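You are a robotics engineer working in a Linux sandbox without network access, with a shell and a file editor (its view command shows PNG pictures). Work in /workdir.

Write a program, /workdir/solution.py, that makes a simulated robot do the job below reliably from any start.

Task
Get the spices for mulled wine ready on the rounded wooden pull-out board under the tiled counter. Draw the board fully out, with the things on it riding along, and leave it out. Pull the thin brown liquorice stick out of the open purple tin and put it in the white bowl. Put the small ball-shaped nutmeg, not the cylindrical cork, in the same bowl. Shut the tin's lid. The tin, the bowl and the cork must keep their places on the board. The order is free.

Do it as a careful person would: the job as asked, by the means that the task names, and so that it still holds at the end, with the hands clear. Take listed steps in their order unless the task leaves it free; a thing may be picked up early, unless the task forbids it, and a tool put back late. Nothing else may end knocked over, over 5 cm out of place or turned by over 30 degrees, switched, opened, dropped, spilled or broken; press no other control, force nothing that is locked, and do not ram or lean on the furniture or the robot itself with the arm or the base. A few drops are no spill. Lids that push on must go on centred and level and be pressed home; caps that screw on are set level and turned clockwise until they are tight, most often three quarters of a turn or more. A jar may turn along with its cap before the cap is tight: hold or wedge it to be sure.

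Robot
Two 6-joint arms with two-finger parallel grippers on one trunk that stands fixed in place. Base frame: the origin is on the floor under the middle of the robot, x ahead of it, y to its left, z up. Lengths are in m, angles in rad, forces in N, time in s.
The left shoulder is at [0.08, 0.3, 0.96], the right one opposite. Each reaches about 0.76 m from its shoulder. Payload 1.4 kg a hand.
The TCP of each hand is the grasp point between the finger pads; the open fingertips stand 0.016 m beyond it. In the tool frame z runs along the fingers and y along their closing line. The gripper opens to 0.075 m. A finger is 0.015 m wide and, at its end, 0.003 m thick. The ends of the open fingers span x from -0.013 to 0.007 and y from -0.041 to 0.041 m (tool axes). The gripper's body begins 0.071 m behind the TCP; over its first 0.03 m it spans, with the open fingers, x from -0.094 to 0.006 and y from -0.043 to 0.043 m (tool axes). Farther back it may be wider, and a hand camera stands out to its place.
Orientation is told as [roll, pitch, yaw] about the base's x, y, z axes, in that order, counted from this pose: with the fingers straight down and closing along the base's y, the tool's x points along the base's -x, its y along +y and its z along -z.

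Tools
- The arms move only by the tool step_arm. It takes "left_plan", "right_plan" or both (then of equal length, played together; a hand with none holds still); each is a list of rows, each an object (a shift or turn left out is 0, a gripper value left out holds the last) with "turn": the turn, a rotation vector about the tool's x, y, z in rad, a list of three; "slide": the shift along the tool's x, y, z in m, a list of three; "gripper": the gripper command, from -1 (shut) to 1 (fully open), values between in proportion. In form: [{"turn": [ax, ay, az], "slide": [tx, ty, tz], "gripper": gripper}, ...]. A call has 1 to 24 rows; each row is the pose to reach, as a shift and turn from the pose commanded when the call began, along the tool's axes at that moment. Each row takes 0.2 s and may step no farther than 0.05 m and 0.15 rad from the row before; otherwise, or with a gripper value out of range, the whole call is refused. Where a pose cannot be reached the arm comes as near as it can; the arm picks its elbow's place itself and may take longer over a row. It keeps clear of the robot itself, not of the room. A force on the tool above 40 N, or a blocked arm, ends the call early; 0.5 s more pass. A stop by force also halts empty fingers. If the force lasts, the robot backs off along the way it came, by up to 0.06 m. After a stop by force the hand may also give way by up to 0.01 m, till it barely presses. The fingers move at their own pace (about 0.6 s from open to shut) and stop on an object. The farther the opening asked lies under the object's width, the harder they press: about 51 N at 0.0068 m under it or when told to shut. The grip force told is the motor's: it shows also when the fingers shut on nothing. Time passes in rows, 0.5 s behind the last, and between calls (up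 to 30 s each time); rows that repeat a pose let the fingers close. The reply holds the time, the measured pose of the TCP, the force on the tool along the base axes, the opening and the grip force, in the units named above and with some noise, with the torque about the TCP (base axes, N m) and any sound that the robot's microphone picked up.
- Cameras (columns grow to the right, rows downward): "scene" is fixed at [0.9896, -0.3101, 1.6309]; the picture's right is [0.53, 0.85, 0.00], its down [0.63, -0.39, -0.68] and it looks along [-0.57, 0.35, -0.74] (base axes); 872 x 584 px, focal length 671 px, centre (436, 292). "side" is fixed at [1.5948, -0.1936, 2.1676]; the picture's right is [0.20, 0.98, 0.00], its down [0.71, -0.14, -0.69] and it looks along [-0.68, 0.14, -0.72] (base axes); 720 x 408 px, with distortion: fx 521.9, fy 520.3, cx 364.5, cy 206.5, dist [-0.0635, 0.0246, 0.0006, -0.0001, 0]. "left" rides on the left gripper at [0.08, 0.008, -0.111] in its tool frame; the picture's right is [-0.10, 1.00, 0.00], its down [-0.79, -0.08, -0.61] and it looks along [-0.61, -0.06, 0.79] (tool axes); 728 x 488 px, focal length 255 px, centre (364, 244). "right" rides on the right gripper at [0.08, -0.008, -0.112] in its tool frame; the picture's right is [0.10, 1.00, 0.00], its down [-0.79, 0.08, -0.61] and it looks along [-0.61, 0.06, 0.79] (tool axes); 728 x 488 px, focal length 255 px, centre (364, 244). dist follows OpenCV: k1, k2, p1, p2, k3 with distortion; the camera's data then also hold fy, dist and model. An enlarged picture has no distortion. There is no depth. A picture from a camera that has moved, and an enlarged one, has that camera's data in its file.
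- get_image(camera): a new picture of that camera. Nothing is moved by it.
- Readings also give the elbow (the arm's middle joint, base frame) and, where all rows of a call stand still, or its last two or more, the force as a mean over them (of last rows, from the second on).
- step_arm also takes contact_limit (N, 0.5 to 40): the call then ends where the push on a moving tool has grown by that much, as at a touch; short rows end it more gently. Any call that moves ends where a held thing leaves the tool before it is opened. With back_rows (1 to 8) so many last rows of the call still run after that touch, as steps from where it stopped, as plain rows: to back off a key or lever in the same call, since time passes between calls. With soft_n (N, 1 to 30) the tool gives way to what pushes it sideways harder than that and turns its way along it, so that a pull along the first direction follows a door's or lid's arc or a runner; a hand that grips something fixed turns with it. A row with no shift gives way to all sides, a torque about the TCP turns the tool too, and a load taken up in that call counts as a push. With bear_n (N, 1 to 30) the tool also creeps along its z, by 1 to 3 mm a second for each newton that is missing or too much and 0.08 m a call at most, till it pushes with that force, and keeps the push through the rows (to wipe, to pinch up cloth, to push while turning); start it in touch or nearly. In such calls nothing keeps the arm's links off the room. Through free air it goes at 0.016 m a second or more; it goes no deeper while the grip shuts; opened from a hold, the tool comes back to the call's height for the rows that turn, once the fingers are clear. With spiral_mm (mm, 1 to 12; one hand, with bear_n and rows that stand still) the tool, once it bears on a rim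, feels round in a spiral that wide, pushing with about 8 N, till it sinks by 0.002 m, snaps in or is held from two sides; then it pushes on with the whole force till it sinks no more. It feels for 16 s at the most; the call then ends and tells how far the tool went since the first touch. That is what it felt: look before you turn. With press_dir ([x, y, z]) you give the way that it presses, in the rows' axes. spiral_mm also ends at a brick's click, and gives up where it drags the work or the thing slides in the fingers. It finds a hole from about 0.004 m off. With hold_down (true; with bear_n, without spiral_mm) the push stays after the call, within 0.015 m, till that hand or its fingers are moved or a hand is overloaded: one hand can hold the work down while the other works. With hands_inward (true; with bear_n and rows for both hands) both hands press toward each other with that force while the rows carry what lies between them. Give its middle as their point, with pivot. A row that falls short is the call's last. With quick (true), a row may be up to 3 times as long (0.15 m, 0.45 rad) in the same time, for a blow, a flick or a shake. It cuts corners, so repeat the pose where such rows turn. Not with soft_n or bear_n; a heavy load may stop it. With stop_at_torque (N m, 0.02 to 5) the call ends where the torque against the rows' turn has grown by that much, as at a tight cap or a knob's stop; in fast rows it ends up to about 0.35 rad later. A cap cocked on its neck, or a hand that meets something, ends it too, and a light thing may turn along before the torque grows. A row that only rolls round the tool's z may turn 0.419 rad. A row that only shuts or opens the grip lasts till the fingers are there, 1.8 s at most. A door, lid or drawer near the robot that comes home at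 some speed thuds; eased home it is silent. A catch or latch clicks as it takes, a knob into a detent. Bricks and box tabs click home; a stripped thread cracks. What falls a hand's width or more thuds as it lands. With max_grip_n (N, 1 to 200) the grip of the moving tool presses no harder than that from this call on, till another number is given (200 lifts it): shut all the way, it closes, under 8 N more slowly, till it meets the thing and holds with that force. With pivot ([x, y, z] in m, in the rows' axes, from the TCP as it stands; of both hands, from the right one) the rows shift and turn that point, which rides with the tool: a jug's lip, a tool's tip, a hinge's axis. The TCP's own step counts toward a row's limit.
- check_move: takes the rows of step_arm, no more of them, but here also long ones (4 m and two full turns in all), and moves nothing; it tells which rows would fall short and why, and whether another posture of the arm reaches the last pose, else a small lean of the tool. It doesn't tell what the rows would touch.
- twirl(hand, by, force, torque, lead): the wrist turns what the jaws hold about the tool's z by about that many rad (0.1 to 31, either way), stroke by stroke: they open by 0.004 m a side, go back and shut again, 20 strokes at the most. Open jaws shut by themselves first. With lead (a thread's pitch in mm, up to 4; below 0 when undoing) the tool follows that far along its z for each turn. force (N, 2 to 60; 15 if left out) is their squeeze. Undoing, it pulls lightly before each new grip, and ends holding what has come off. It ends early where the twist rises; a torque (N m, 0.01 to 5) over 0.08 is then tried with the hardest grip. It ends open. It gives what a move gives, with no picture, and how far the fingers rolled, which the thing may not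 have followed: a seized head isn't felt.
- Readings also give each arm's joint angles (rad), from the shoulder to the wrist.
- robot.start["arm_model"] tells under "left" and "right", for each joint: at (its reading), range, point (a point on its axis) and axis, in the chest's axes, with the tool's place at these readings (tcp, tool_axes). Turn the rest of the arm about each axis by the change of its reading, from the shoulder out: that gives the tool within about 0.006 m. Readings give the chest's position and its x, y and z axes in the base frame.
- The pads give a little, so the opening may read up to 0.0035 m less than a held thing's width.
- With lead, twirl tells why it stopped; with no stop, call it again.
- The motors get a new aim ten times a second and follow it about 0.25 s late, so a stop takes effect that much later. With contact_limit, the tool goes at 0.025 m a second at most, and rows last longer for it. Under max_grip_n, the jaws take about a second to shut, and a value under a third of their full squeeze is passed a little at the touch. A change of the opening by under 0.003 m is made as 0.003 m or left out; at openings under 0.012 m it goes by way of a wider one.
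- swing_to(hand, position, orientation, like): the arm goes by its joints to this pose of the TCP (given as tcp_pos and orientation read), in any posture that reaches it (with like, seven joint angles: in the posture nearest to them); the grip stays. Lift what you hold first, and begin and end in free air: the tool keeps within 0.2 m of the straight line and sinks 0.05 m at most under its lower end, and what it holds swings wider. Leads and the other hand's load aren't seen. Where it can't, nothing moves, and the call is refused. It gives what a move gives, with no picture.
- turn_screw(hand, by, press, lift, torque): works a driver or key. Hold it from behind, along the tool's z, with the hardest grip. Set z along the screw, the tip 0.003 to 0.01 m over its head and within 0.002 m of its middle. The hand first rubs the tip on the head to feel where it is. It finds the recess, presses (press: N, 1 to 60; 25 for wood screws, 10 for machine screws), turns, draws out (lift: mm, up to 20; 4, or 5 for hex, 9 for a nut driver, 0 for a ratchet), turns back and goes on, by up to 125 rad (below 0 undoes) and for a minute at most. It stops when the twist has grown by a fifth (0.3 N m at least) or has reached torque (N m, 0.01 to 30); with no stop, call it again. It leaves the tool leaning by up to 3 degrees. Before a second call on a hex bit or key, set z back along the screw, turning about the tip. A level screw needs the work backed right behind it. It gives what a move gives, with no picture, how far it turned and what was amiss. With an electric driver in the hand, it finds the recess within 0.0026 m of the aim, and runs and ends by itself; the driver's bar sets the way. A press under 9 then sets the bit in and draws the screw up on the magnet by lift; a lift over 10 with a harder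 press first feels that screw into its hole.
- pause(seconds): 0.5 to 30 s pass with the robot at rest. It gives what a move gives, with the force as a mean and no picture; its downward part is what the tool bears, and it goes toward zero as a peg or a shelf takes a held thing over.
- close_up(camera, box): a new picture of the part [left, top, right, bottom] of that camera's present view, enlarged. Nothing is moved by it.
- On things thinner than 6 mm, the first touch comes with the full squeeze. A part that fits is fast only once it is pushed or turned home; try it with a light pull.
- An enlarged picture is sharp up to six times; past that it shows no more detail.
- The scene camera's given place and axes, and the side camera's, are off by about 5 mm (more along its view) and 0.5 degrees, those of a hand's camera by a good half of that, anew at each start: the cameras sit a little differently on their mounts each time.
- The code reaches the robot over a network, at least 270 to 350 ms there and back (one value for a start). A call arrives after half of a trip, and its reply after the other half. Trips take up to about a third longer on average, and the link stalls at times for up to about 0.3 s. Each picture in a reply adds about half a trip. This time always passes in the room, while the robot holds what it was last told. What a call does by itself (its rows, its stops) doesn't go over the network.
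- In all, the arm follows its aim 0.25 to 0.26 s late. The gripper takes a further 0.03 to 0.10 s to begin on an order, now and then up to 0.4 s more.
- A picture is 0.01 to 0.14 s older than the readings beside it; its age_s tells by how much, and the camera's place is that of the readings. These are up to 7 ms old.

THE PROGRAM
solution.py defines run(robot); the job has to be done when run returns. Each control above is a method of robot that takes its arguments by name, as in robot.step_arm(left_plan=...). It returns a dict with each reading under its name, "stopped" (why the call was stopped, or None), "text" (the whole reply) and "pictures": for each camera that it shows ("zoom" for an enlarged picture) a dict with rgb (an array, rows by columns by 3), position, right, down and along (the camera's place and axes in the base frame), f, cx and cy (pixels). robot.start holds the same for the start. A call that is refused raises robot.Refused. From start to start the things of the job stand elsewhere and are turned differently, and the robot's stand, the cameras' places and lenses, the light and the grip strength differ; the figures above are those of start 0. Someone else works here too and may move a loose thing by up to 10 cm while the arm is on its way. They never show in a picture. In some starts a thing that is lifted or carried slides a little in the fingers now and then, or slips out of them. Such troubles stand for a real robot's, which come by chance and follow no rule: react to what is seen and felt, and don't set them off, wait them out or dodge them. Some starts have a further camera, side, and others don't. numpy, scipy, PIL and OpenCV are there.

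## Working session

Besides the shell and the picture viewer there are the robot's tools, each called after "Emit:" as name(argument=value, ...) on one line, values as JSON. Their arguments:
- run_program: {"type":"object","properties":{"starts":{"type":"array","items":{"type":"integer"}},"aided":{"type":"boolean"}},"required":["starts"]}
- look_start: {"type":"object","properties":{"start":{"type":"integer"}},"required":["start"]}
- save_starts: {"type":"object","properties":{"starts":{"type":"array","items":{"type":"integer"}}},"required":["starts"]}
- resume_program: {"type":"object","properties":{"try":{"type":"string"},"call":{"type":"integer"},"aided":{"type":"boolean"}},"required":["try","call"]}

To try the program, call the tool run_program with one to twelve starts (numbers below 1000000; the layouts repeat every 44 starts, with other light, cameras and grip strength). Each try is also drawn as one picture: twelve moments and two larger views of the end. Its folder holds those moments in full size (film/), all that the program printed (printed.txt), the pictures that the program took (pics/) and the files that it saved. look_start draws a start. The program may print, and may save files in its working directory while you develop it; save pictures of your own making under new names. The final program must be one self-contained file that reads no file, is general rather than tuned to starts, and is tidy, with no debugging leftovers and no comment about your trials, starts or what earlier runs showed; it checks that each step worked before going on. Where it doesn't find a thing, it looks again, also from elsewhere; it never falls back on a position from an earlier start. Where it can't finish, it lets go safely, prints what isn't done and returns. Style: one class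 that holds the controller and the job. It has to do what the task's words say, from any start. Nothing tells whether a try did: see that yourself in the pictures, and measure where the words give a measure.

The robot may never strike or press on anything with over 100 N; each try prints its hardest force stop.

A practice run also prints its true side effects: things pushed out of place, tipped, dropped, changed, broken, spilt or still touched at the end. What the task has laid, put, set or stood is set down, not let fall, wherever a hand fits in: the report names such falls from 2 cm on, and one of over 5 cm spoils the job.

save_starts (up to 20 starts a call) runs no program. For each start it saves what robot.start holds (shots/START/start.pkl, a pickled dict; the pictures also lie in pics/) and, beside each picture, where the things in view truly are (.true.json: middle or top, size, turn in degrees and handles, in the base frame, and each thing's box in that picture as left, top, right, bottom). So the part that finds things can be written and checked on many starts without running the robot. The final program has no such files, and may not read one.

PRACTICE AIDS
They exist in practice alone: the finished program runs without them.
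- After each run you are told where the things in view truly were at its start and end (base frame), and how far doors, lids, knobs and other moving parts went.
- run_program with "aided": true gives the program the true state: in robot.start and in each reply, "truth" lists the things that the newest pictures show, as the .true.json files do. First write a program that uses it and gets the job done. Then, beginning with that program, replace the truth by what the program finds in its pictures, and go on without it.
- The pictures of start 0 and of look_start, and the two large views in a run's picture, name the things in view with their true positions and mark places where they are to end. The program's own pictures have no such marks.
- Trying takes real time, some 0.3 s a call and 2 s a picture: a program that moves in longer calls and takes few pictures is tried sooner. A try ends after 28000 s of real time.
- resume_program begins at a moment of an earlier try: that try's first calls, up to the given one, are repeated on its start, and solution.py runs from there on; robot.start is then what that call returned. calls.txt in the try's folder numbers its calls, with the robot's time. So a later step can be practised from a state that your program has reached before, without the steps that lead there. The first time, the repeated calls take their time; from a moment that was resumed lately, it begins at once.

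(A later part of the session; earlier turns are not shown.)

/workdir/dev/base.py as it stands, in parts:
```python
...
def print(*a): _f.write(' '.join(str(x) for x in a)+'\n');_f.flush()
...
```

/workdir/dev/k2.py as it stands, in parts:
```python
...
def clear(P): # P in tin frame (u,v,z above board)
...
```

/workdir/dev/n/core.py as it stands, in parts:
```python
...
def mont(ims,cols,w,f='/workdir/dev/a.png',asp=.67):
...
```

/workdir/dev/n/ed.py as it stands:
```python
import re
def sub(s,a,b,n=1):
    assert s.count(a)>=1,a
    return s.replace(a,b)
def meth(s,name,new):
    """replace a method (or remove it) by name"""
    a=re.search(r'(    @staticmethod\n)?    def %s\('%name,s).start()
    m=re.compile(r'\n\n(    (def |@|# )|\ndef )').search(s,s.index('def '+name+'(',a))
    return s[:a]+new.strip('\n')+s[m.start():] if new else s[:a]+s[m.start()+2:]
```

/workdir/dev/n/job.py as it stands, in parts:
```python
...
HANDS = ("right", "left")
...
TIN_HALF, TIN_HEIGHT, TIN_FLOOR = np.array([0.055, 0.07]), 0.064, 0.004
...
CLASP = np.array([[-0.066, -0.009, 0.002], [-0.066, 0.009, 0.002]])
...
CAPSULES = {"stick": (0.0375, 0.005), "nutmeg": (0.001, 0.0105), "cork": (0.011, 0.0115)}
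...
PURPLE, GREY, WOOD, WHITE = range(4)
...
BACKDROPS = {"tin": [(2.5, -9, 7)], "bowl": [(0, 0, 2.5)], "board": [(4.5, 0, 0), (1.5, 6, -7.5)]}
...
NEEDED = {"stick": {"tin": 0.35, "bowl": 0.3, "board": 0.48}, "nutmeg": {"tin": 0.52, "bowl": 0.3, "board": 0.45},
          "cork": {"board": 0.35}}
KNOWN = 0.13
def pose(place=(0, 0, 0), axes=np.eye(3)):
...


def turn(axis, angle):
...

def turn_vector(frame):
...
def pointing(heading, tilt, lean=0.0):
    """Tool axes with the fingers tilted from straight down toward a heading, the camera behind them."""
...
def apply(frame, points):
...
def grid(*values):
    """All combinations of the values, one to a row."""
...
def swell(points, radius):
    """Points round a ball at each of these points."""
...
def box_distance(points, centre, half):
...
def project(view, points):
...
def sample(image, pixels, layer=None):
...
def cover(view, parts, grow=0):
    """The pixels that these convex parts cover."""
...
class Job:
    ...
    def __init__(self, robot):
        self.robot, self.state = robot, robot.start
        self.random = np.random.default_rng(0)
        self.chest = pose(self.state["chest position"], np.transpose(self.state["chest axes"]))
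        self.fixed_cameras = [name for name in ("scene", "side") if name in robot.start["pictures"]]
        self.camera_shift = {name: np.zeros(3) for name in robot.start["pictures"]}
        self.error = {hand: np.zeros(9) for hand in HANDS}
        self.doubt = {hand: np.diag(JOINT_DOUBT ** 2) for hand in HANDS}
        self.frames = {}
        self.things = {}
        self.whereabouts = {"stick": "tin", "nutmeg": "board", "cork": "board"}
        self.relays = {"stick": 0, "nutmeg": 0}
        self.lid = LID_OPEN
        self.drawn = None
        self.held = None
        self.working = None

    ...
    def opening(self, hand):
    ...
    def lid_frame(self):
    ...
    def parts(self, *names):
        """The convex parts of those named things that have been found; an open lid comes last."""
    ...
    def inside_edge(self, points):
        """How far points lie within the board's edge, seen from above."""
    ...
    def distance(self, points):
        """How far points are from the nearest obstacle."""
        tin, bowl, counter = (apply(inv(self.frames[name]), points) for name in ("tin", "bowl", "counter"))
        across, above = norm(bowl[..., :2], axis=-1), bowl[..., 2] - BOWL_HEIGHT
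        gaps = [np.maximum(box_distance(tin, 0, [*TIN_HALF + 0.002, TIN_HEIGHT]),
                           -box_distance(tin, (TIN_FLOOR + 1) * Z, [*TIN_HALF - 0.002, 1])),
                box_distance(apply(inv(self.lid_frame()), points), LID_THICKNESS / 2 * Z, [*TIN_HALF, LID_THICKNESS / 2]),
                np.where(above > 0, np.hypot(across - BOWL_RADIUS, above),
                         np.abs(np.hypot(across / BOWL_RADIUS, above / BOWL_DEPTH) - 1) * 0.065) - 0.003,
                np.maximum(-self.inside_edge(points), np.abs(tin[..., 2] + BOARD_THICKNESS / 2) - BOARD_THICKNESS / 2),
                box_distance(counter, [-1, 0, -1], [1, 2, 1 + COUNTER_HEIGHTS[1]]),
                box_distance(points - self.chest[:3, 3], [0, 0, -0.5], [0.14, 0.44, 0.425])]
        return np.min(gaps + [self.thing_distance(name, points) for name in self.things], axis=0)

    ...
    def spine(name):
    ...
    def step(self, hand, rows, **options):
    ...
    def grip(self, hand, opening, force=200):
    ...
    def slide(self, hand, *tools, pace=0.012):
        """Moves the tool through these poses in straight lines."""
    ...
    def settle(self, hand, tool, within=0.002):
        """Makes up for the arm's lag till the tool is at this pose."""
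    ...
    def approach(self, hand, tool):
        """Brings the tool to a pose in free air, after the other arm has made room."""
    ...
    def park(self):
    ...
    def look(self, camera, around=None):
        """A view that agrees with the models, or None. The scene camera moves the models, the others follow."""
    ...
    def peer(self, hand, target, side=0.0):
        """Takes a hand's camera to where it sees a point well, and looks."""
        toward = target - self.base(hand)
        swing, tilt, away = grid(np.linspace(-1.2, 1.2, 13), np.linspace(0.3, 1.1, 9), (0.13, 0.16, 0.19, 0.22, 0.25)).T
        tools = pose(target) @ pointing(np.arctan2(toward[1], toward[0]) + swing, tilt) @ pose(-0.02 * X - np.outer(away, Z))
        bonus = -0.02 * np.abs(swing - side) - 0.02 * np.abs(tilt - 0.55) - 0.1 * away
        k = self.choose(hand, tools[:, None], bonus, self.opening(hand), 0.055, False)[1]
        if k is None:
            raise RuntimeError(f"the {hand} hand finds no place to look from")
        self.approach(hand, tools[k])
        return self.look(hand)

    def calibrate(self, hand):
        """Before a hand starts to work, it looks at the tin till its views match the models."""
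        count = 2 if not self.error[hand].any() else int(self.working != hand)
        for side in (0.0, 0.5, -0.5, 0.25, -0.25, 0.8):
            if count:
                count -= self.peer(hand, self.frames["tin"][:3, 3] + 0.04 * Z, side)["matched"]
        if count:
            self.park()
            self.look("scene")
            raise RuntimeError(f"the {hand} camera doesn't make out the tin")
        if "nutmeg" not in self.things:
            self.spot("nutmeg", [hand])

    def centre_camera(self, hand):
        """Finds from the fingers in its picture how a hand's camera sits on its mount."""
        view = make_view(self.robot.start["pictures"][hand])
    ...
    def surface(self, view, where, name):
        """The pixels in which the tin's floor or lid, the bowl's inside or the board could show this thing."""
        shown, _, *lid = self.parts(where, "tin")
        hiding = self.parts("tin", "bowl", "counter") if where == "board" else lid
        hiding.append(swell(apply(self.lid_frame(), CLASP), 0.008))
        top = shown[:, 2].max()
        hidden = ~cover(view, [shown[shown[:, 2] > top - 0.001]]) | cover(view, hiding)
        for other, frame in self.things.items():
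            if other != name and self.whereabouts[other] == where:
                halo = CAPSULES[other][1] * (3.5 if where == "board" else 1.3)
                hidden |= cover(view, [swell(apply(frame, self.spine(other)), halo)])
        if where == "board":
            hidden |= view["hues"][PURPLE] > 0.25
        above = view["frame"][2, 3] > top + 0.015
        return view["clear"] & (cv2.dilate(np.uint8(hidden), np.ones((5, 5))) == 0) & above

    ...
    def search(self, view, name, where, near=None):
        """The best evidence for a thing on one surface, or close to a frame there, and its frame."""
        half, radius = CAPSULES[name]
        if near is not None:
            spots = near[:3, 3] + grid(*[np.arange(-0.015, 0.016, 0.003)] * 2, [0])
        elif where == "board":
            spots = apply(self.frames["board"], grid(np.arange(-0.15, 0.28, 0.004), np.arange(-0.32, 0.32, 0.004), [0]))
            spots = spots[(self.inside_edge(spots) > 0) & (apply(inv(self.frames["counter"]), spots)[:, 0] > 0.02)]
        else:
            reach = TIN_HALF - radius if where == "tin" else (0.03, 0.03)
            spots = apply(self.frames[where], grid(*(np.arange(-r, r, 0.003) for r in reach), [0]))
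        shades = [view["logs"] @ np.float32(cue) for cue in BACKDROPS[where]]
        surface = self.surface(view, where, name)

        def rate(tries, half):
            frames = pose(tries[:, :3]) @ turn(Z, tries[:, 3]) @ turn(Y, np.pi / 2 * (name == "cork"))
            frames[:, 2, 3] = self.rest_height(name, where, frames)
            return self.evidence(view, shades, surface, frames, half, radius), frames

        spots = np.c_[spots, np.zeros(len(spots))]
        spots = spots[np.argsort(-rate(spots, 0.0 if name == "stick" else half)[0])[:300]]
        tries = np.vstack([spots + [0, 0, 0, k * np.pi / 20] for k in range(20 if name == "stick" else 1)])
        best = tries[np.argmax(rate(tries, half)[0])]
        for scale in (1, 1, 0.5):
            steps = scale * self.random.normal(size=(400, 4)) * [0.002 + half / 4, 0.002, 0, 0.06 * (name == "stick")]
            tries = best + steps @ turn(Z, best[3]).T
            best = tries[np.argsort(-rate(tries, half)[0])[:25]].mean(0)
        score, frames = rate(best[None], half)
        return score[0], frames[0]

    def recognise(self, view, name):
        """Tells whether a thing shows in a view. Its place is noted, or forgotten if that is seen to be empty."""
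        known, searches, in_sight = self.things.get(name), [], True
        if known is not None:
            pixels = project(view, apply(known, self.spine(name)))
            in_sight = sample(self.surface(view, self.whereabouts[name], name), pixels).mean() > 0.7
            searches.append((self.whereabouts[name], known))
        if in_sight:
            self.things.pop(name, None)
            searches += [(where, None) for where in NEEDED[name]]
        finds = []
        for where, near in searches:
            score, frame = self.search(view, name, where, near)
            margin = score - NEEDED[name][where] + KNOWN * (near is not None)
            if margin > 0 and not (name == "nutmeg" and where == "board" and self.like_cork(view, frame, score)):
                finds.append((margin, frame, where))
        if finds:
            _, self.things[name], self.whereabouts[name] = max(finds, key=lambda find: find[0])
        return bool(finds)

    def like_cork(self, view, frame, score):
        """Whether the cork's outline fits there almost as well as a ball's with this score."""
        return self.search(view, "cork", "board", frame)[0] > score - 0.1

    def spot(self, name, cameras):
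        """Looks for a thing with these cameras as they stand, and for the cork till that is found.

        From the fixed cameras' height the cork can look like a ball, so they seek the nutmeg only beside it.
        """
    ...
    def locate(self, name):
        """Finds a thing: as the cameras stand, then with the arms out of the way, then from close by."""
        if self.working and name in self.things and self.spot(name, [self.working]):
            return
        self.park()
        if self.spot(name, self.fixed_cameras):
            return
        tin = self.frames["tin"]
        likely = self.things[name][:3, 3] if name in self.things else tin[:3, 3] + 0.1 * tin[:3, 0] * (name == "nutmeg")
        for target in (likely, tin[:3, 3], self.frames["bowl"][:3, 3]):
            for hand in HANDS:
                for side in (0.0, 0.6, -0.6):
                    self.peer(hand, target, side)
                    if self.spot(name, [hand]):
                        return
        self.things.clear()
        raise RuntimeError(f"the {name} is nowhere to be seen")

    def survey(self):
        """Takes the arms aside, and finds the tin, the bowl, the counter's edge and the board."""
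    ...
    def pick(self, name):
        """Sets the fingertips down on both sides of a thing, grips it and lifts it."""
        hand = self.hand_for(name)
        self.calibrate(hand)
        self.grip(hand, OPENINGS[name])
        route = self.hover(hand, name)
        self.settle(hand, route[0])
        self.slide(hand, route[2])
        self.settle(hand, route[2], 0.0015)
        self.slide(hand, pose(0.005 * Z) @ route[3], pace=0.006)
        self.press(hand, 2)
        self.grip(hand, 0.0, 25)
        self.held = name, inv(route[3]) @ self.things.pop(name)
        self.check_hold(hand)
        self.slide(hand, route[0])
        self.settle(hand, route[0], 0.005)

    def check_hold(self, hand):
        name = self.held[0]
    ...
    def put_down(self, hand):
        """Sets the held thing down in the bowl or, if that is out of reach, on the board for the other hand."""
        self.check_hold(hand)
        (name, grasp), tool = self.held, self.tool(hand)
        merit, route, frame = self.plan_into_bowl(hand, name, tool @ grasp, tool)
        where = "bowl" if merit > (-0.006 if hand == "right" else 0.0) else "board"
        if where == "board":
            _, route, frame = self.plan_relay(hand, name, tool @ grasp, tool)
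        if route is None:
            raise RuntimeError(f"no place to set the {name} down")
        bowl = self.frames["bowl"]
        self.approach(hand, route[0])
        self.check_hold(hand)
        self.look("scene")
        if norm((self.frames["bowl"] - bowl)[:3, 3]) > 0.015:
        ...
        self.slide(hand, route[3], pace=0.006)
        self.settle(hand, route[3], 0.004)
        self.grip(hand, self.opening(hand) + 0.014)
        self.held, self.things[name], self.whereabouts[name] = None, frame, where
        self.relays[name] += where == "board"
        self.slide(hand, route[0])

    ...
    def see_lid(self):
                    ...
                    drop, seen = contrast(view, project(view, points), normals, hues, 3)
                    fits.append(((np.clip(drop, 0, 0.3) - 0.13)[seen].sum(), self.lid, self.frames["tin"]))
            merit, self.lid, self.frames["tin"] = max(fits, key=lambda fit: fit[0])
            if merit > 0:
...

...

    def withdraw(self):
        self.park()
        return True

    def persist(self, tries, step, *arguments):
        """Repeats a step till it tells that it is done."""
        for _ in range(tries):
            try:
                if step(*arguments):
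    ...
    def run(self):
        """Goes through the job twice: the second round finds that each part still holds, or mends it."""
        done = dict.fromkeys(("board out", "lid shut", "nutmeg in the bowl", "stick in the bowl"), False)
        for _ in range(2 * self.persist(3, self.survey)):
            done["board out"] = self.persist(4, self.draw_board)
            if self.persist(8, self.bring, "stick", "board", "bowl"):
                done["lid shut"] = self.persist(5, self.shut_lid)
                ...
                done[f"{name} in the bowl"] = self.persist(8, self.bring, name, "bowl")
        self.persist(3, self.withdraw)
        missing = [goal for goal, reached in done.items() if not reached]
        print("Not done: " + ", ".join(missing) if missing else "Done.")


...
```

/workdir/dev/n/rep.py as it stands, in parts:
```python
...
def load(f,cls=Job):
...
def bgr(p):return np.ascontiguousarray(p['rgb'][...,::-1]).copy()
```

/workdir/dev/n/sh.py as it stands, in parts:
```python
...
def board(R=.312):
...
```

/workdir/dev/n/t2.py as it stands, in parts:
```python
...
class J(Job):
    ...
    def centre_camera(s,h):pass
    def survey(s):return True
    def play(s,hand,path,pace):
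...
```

```bash
cd /workdir/dev/n; cp job.py job_v6.py; cat > e10.py <<'EOF'
from ed import *
s=open('job.py').read()
s=sub(s,'''        shown, _, *lid = self.parts(where, "tin")
        hiding = self.parts("tin", "bowl", "counter") if where == "board" else lid
        hiding.append(swell(apply(self.lid_frame(), CLASP), 0.008))
        top = shown[:, 2].max()
''','''        shown, _, *lid = self.parts(where, "tin")
        top = shown[:, 2].max()
        hiding = self.parts("tin", "bowl", "counter") if where == "board" else lid
        hiding = [np.maximum(part, [-np.inf, -np.inf, top + 0.03]) for part in hiding] if where == "board" else hiding
        hiding.append(swell(apply(self.lid_frame(), CLASP), 0.008))
''')
s=sub(s,'''        if where == "board":
            hidden |= view["hues"][PURPLE] > 0.25
''','')
s=sub(s,'''        shades = [view["logs"] @ np.float32(cue) for cue in BACKDROPS[where]]
''','''        shades = [view["logs"] @ np.float32(cue) for cue in BACKDROPS[where]]
        shades += [4 * np.maximum(view["hues"][PURPLE] - 0.1, 0)] * (where == "board")
''')
s=sub(s,'''            spots = spots[(self.inside_edge(spots) > 0) & (apply(inv(self.frames["counter"]), spots)[:, 0] > 0.02)]
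''','''            spots = spots[(self.inside_edge(spots) > 0) & (apply(inv(self.frames["counter"]), spots)[:, 0] > 0.02)]
            spots = spots[box_distance(apply(inv(self.frames["tin"]), spots), 0, [*TIN_HALF, 1]) > radius / 2]
''')
open('job.py','w').write(s)
EOF
python3 e10.py; cat > ev6.py <<'EOF'
# python3 ev6.py module part : scores on the board, true and false
import sys,importlib
mod=importlib.import_module(sys.argv[1]);sys.modules['job']=mod
from rep import *
N={'stick':'liquorice root','nutmeg':'nutmeg','cork':'cork'};R=[]
fs=sorted(glob.glob('/workdir/runs/025_*/v*.pkl')+[f for f in glob.glob('/workdir/runs/021_*/v*.pkl') if 'start23' not in f])
for f in fs:
    d=pickle.load(open(f,'rb'))
    if 'spot' not in d['caller'] or d['job']['held']:continue
    j,d=load(f);v=j.look(d['camera'],d['around'])
    if v is None or not v.get('matched',True):continue
    T=d['T'];off=np.r_[j.frames['tin'][:2,3]-T['sweet tin']['centre'][:2],0]
    if 'sweet tin' not in d['fresh']:
        if 'soup bowl' not in d['fresh']:continue
        off=np.r_[j.frames['bowl'][:2,3]-T['soup bowl']['centre'][:2],0]
    tr={}
    for n,t in N.items():
        if t in d['fresh']:
            fr=pose(np.array(T[t]['centre'])+off)@(turn(Z,np.radians(T[t]['yaw'])) if n=='stick' else turn(Y,np.pi/2*(n=='cork')))
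            w='bowl' if norm((fr-j.frames['bowl'])[:2,3])<.055 else 'tin' if (np.abs((inv(j.frames['tin'])@fr)[:2,3])<TIN_HALF).all() else 'board'
            j.things[n]=fr;j.whereabouts[n]=w;tr[n]=fr
    for n in ('nutmeg','stick'):
        r=dict(f=f[14:],n=n,cam=d['camera'])
        if n in tr and j.whereabouts[n]=='board':
            r['vis']=sample(j.surface(v,'board',n),project(v,apply(tr[n],j.spine(n)))).mean();sc,fr=j.search(v,n,'board',tr[n]);r['true']=sc;r['err']=norm((inv(tr[n])@fr)[:3,3]*[.4 if n=='stick' else 1,1,1])
        c=v['clear'].copy()
        if n in j.things: v['clear']&=~cover(v,[swell(apply(j.things[n],j.spine(n)),.025)])
        sc,fr=j.search(v,n,'board');r['false']=sc;r['at']=project(v,fr[:3,3]);v['clear']=c;R.append(r)
pickle.dump(R,open('ev_%s.pkl'%sys.argv[1],'wb'))
EOF
cat > ev7.py <<'EOF'
import pickle,sys,numpy as np
for m in sys.argv[1:]:
    R=pickle.load(open('ev_%s.pkl'%m,'rb'));print(m,len(R))
    for n,th in(('nutmeg',.45),('stick',.48)):
      for cams in(('scene','side'),('left','right')):
        r=[x for x in R if x['n']==n and x['cam'] in cams];t=[x for x in r if 'true' in x]
        vis=[x for x in t if x['vis']>.7];s=np.array([x['true'] for x in vis])
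        print(' ',n,cams[0],'true',len(t),'vis',len(vis),'>need',(s>th).sum(),'>near',(s>th-.13).sum(),'err>8mm',sum(x['err']>.008 and x['true']>th-.13 for x in t),'false',len(r),[(round(float(x['false']),2),x['f'][:-4].replace('_start','_').replace('/v',':')) for x in sorted(r,key=lambda x:-x['false'])[:5]])
        print('      low',[(round(float(x['true']),2),x['f'][:-4].replace('_start','_').replace('/v',':')) for x in sorted(vis,key=lambda x:x['true'])[:6]])
EOF
export OMP_NUM_THREADS=1 OPENBLAS_NUM_THREADS=1; (python3 ev6.py job_v6 &) ; time python3 ev6.py job; sleep 15; python3 ev7.py job_v6 job
```

```text
job_v6 830
  nutmeg scene true 110 vis 78 >need 47 >near 69 err>8mm 8 false 202 [(0.6, '021_16:003'), (0.6, '025_16:003'), (0.59, '021_17:003'), (0.58, '021_25:003'), (0.58, '025_30:003')]
      low [(0.17, '021_21:003'), (0.21, '025_28:009'), (0.23, '025_30:020'), (0.23, '025_16:037'), (0.28, '025_16:053'), (0.28, '025_16:051')]
  nutmeg left true 116 vis 62 >need 44 >near 57 err>8mm 13 false 213 [(0.43, '025_16:049'), (0.39, '025_24:013'), (0.38, '021_17:025'), (0.36, '025_16:035'), (0.33, '025_23:015')]
      low [(0.19, '025_16:103'), (0.25, '025_16:081'), (0.29, '025_16:073'), (0.3, '025_16:063'), (0.3, '025_16:057'), (0.35, '025_16:043')]
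  stick scene true 49 vis 35 >need 32 >near 35 err>8mm 0 false 202 [(0.52, '021_0:003'), (0.44, '025_20:003'), (0.44, '021_20:003'), (0.42, '021_16:003'), (0.4, '025_27:003')]
      low [(0.45, '025_27:027'), (0.46, '025_27:035'), (0.48, '025_27:034'), (0.49, '025_29:026'), (0.5, '021_24:031'), (0.51, '021_24:024')]
  stick left true 121 vis 66 >need 64 >near 66 err>8mm 2 false 213 [(0.4, '021_20:027'), (0.38, '021_20:037'), (0.34, '025_16:099'), (0.32, '021_15:014'), (0.31, '025_16:029')]
      low [(0.43, '025_27:029'), (0.48, '025_29:028'), (0.49, '021_19:020'), (0.51, '025_31:021'), (0.52, '021_21:019'), (0.54, '025_27:030')]
job 830
  nutmeg scene true 110 vis 78 >need 55 >near 73 err>8mm 11 false 202 [(0.6, '021_16:003'), (0.6, '025_16:003'), (0.59, '021_17:003'), (0.58, '021_25:003'), (0.58, '025_30:003')]
      low [(0.2, '021_21:003'), (0.21, '025_28:009'), (0.23, '025_30:020'), (0.29, '025_30:021'), (0.3, '025_30:004'), (0.32, '021_15:004')]
  nutmeg left true 116 vis 71 >need 67 >near 70 err>8mm 11 false 213 [(0.53, '025_16:049'), (0.52, '021_0:024'), (0.51, '025_27:033'), (0.51, '021_20:037'), (0.48, '025_16:035')]
      low [(0.29, '025_16:073'), (0.38, '025_26:013'), (0.45, '021_11:010'), (0.45, '025_16:103'), (0.46, '021_21:019'), (0.47, '025_18:015')]
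  stick scene true 49 vis 35 >need 32 >near 35 err>8mm 0 false 202 [(0.6, '021_15:026'), (0.6, '021_15:004'), (0.59, '021_0:032'), (0.59, '021_0:034'), (0.58, '025_20:003')]
      low [(0.44, '025_27:027'), (0.48, '025_27:035'), (0.48, '025_27:034'), (0.49, '025_29:026'), (0.5, '021_24:031'), (0.51, '021_24:024')]
  stick left true 121 vis 66 >need 64 >near 66 err>8mm 4 false 213 [(0.6, '021_25:012'), (0.6, '025_28:028'), (0.6, '025_30:016'), (0.59, '025_28:015'), (0.59, '025_30:031')]
      low [(0.43, '025_27:029'), (0.48, '025_29:028'), (0.49, '021_19:020'), (0.51, '025_31:021'), (0.52, '021_21:019'), (0.54, '025_27:030')]
real	3m51.188s
user	3m38.859s
sys	0m5.267s
```

```bash
cd /workdir/dev/n; cat > ev8.py <<'EOF'
from rep import *
R=pickle.load(open('ev_job.pkl','rb'));ims=[]
r=[x for x in R if x['n']==sys.argv[1] and not x['f'].endswith(('003.pkl','004.pkl','005.pkl'))]
for x in sorted(r,key=lambda x:-x['false'])[:18]:
    j,d=load('/workdir/runs/'+x['f']);im=cv2.copyMakeBorder(bgr(j.robot.pic),100,100,100,100,0);u,v=(x['at']+100).astype(int)
    c=cv2.resize(im[v-70:v+70,u-70:u+70],(280,280));cv2.circle(c,(140,140),2,(0,255,0),-1);cv2.putText(c,'%s %.2f'%(x['f'][:-4].replace('_start','_'),x['false']),(2,16),0,.5,(0,255,255),1);ims.append(c)
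mont(ims,6,250)
EOF
python3 ev8.py nutmeg
```

```text
(no output)
```

View /workdir/dev/a.png

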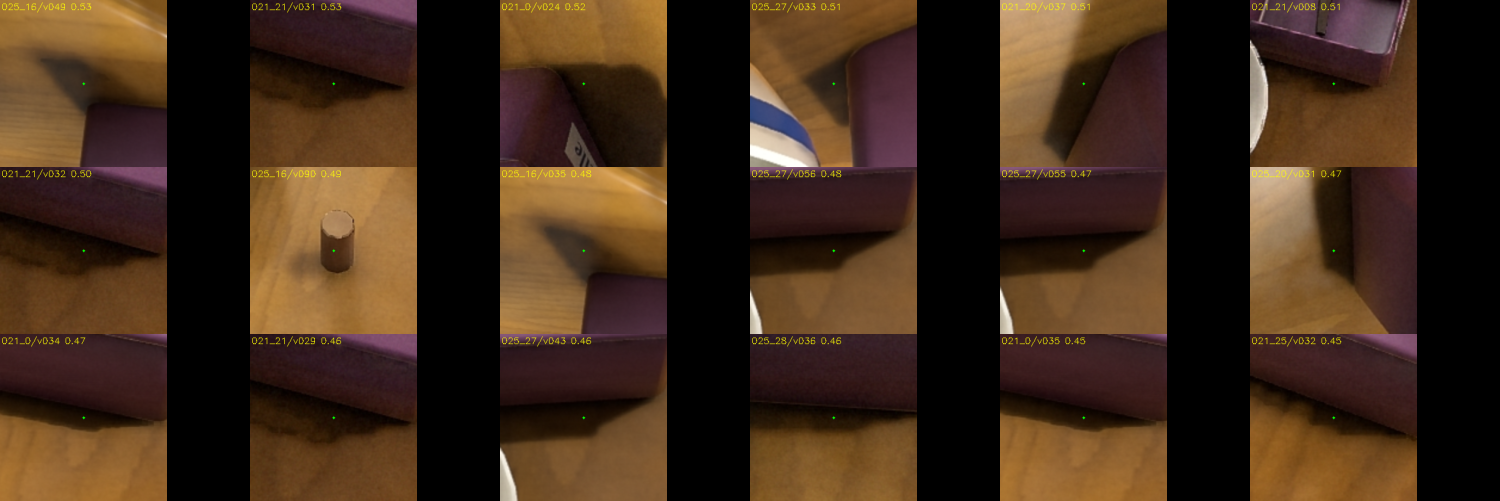

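```bash
cd /workdir/dev/n; cp job_v6.py job.py; cat > e11.py <<'EOF'
from ed import *
s=open('job.py').read()
s=meth(s,'recognise','''
    def recognise(self, view, name):
        """Tells whether a thing shows in a view. Its place is noted, or forgotten if that is seen to be empty."""
        searches, in_sight = [], 1
        if name in self.things:
            known, where = self.things[name], self.whereabouts[name]
            pixels = project(view, swell(apply(known, self.spine(name)), 1.3 * CAPSULES[name][1]))
            in_sight = sample(self.surface(view, where, name), pixels).mean()
            searches.append((where, known, (NEEDED[name][where] - KNOWN) * max(in_sight, 0.7)))
        if in_sight > 0.5:
            searches += [(where, None, needed) for where, needed in NEEDED[name].items()
                         if where != "bowl" or name in self.lifted]
        finds = []
        for where, near, needed in searches:
            score, frame = self.search(view, name, where, near)
            if score > needed and not (name == "nutmeg" and where == "board" and self.like_cork(view, frame, score)):
                finds.append((score - needed, frame, where))
        if finds:
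            _, self.things[name], self.whereabouts[name] = max(finds, key=lambda find: find[0])
        elif in_sight > 0.85:
            self.things.pop(name, None)
        return bool(finds)

    def forget(self, name):
        """Forgets where a thing and all those outside the bowl lie, so that they are sought anew."""
        self.things = {other: frame for other, frame in self.things.items()
                       if other != name and self.whereabouts[other] == "bowl"}
''')
s=sub(s,'self.things.clear()','self.forget(name)')
s=sub(s,'''        self.relays = {"stick": 0, "nutmeg": 0}
''','''        self.lifted = set()
        self.relays = {"stick": 0, "nutmeg": 0}
''')
s=sub(s,'''        self.check_hold(hand)
        self.slide(hand, route[0])
        self.settle(hand, route[0], 0.005)
''','''        self.check_hold(hand)
        self.lifted.add(name)
        self.slide(hand, route[0])
        self.settle(hand, route[0], 0.005)
''')
s=sub(s,'''        """Takes a hand's camera to where it sees a point well, and looks."""''','''        """Takes a hand's camera to where it sees a point well."""''')
s=sub(s,'''        self.approach(hand, tools[k])
        return self.look(hand)
''','''        self.approach(hand, tools[k])
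''')
s=sub(s,'''                count -= self.peer(hand, self.frames["tin"][:3, 3] + 0.04 * Z, side)["matched"]
''','''                self.peer(hand, self.frames["tin"][:3, 3] + 0.04 * Z, side)
                count -= self.look(hand)["matched"]
''')
s=sub(s,'''                    fits.append(((np.clip(drop, 0, 0.3) - 0.13)[seen].sum(), self.lid, self.frames["tin"]))
''','''                    merit = (np.clip(drop, 0, 0.3) - 0.13)[seen].sum() * (1.3 if self.lid == lid else 1)
                    fits.append((merit, self.lid, self.frames["tin"]))
''')
s=sub(s,'''        self.settle(hand, route[3], 0.004)
        self.grip(hand, self.opening(hand) + 0.014)
''','''        self.settle(hand, route[3], 0.004)
        self.check_hold(hand)
        self.grip(hand, self.opening(hand) + 0.014)
''')
s=sub(s,'''        for target in (likely, tin[:3, 3], self.frames["bowl"][:3, 3]):
            for hand in HANDS:
                for side in (0.0, 0.6, -0.6):
                    self.peer(hand, target, side)
''','''        for target in (likely, tin[:3, 3], self.frames["bowl"][:3, 3]):
            for hand in HANDS:
                self.calibrate(hand)
                for side in (0.0, 0.6, -0.6):
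                    self.peer(hand, target, side)
''') if 0 else s
open('job.py','w').write(s)
EOF
python3 e11.py; grep -n "LID_OPEN" job.py; python3 -c "
import numpy as np
print(np.radians(110)==np.radians((0,110))[1])"
```

```text
37:HINGE, LID_THICKNESS, LID_OPEN = np.array([0.056, 0, 0.066]), 0.004, np.radians(110)
231:        self.lid = LID_OPEN
True
```

```bash
cd /workdir/dev/n; awk 'length>120{print FILENAME":"FNR": "$0}' job.py
```

```text
job.py:321:                 box_distance(apply(inv(self.lid_frame()), points), LID_THICKNESS / 2 * Z, [*TIN_HALF, LID_THICKNESS / 2]),
job.py:343:         forearm = np.concatenate([pivots[..., 2:3, :] * (1 - share) + pivots[..., 3:4, :] * share, pivots[..., 4:5, :]], -2)
job.py:703:         tools = pose(target) @ pointing(np.arctan2(toward[1], toward[0]) + swing, tilt) @ pose(-0.02 * X - np.outer(away, Z))
job.py:889:             guesses = self.frames["counter"] @ pose(grid((0.02, 0.05, 0.1, 0.17), middle + np.array([-0.04, 0.04]), [0]))
job.py:1115:             self.step(hand, [{"slide": (down * depth).tolist()} for depth in np.linspace(0, height, 24)], contact_limit=15)
```

```bash
cd /workdir/dev/n; cat > e12.py <<'EOF'
from ed import *
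s=open('job.py').read()
s=sub(s,'''        tin, bowl, counter = (apply(inv(self.frames[name]), points) for name in ("tin", "bowl", "counter"))
''','''        tin, bowl, counter = (apply(inv(self.frames[name]), points) for name in ("tin", "bowl", "counter"))
        lid = apply(inv(self.lid_frame()), points)
''')
s=sub(s,'box_distance(apply(inv(self.lid_frame()), points), LID','box_distance(lid, LID')
s=sub(s,'''        forearm = np.concatenate([pivots[..., 2:3, :] * (1 - share) + pivots[..., 3:4, :] * share, pivots[..., 4:5, :]], -2)
''','''        elbow, wrist, knuckle = np.split(pivots[..., 2:5, :], 3, -2)
        forearm = np.concatenate([elbow + share * (wrist - elbow), knuckle], -2)
''')
s=sub(s,'''        swing, tilt, away = grid(np.linspace(-1.2, 1.2, 13), np.linspace(0.3, 1.1, 9), (0.13, 0.16, 0.19, 0.22, 0.25)).T
        tools = pose(target) @ pointing(np.arctan2(toward[1], toward[0]) + swing, tilt) @ pose(-0.02 * X - np.outer(away, Z))
''','''        swing, tilt, away = grid(np.linspace(-1.2, 1.2, 13), np.linspace(0.3, 1.1, 9), np.linspace(0.13, 0.25, 5)).T
        axes = pointing(np.arctan2(toward[1], toward[0]) + swing, tilt)
        tools = pose(target) @ axes @ pose(-0.02 * X - np.outer(away, Z))
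''')
s=sub(s,'''            guesses = self.frames["counter"] @ pose(grid((0.02, 0.05, 0.1, 0.17), middle + np.array([-0.04, 0.04]), [0]))
''','''            guesses = self.frames["counter"] @ pose(grid((0.02, 0.05, 0.1, 0.17), (middle - 0.04, middle + 0.04), [0]))
''')
s=sub(s,'''                self.look("scene")
                return True
        return False

    # The job
''','''                self.look("scene")
                self.places = {name: inv(self.frames["board"]) @ self.frames[name] for name in ("tin", "bowl")}
                return True
        return False

    # The job
''')
s=sub(s,'''        self.things = {}
        self.whereabouts''','''        self.places = {}
        self.things = {}
        self.whereabouts''')
s=sub(s,'''            self.step(hand, [{"slide": (down * depth).tolist()} for depth in np.linspace(0, height, 24)], contact_limit=15)
''','''            rows = [{"slide": (down * depth).tolist()} for depth in np.linspace(0, height, 24)]
            self.step(hand, rows, contact_limit=15)
''')
s=meth(s,'withdraw','''
    def withdraw(self):
        """Takes the hands clear, and tells whether the tin and the bowl have kept their places on the board."""
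        self.park()
        self.look("scene")
        moves = [inv(self.frames["board"] @ place) @ self.frames[name] for name, place in self.places.items()]
        return all(norm(move[:3, 3]) < 0.05 and norm(turn_vector(move)) < 0.5 for move in moves)
''')
s=sub(s,'''        done = dict.fromkeys(("board out", "lid shut", "nutmeg in the bowl", "stick in the bowl"), False)
        for _ in range(2 * self.persist(3, self.survey)):
            done["board out"] = self.persist(4, self.draw_board)
''','''        if not self.persist(3, self.survey):
            print("Nothing done: the tin, the bowl and the board were not found.")
            return
        done = {"lid shut": False}
        for _ in range(2):
            done["board out"] = self.persist(4, self.draw_board)
''')
s=sub(s,'''        self.persist(3, self.withdraw)
''','''        done["hands clear, tin and bowl in place"] = self.persist(3, self.withdraw)
''')
s=sub(s,'''"Not done: " + ", ".join(missing)''','''"Not done: " + "; ".join(missing)''')
open('job.py','w').write(s)
t=open('t2.py').read().replace('def survey(s):return True','def survey(s):return True');open('t2.py','w').write(t)
EOF
python3 e12.py; awk 'length>120{print FILENAME":"FNR": "$0}' job.py; export OMP_NUM_THREADS=1 OPENBLAS_NUM_THREADS=1; python3 t2.py 16 | cut -c1-300; cp job.py job_v7.py; cat ../../solution.py
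```

```text
Done.
16 pull v0.12 e0.95 | L stick m11 tilt21 e1.44 J5=0.40 | carry[gap 22 zmax 237 edge 51] | ->bowl m12 e0.76 | lid R e0.80 | R nutmeg m11 tilt28 e1.15 | ->bowl m10 e1.51 24s
import sys; sys.path.insert(0, '/workdir/dev/n')
from wrap import run_assisted as run
```

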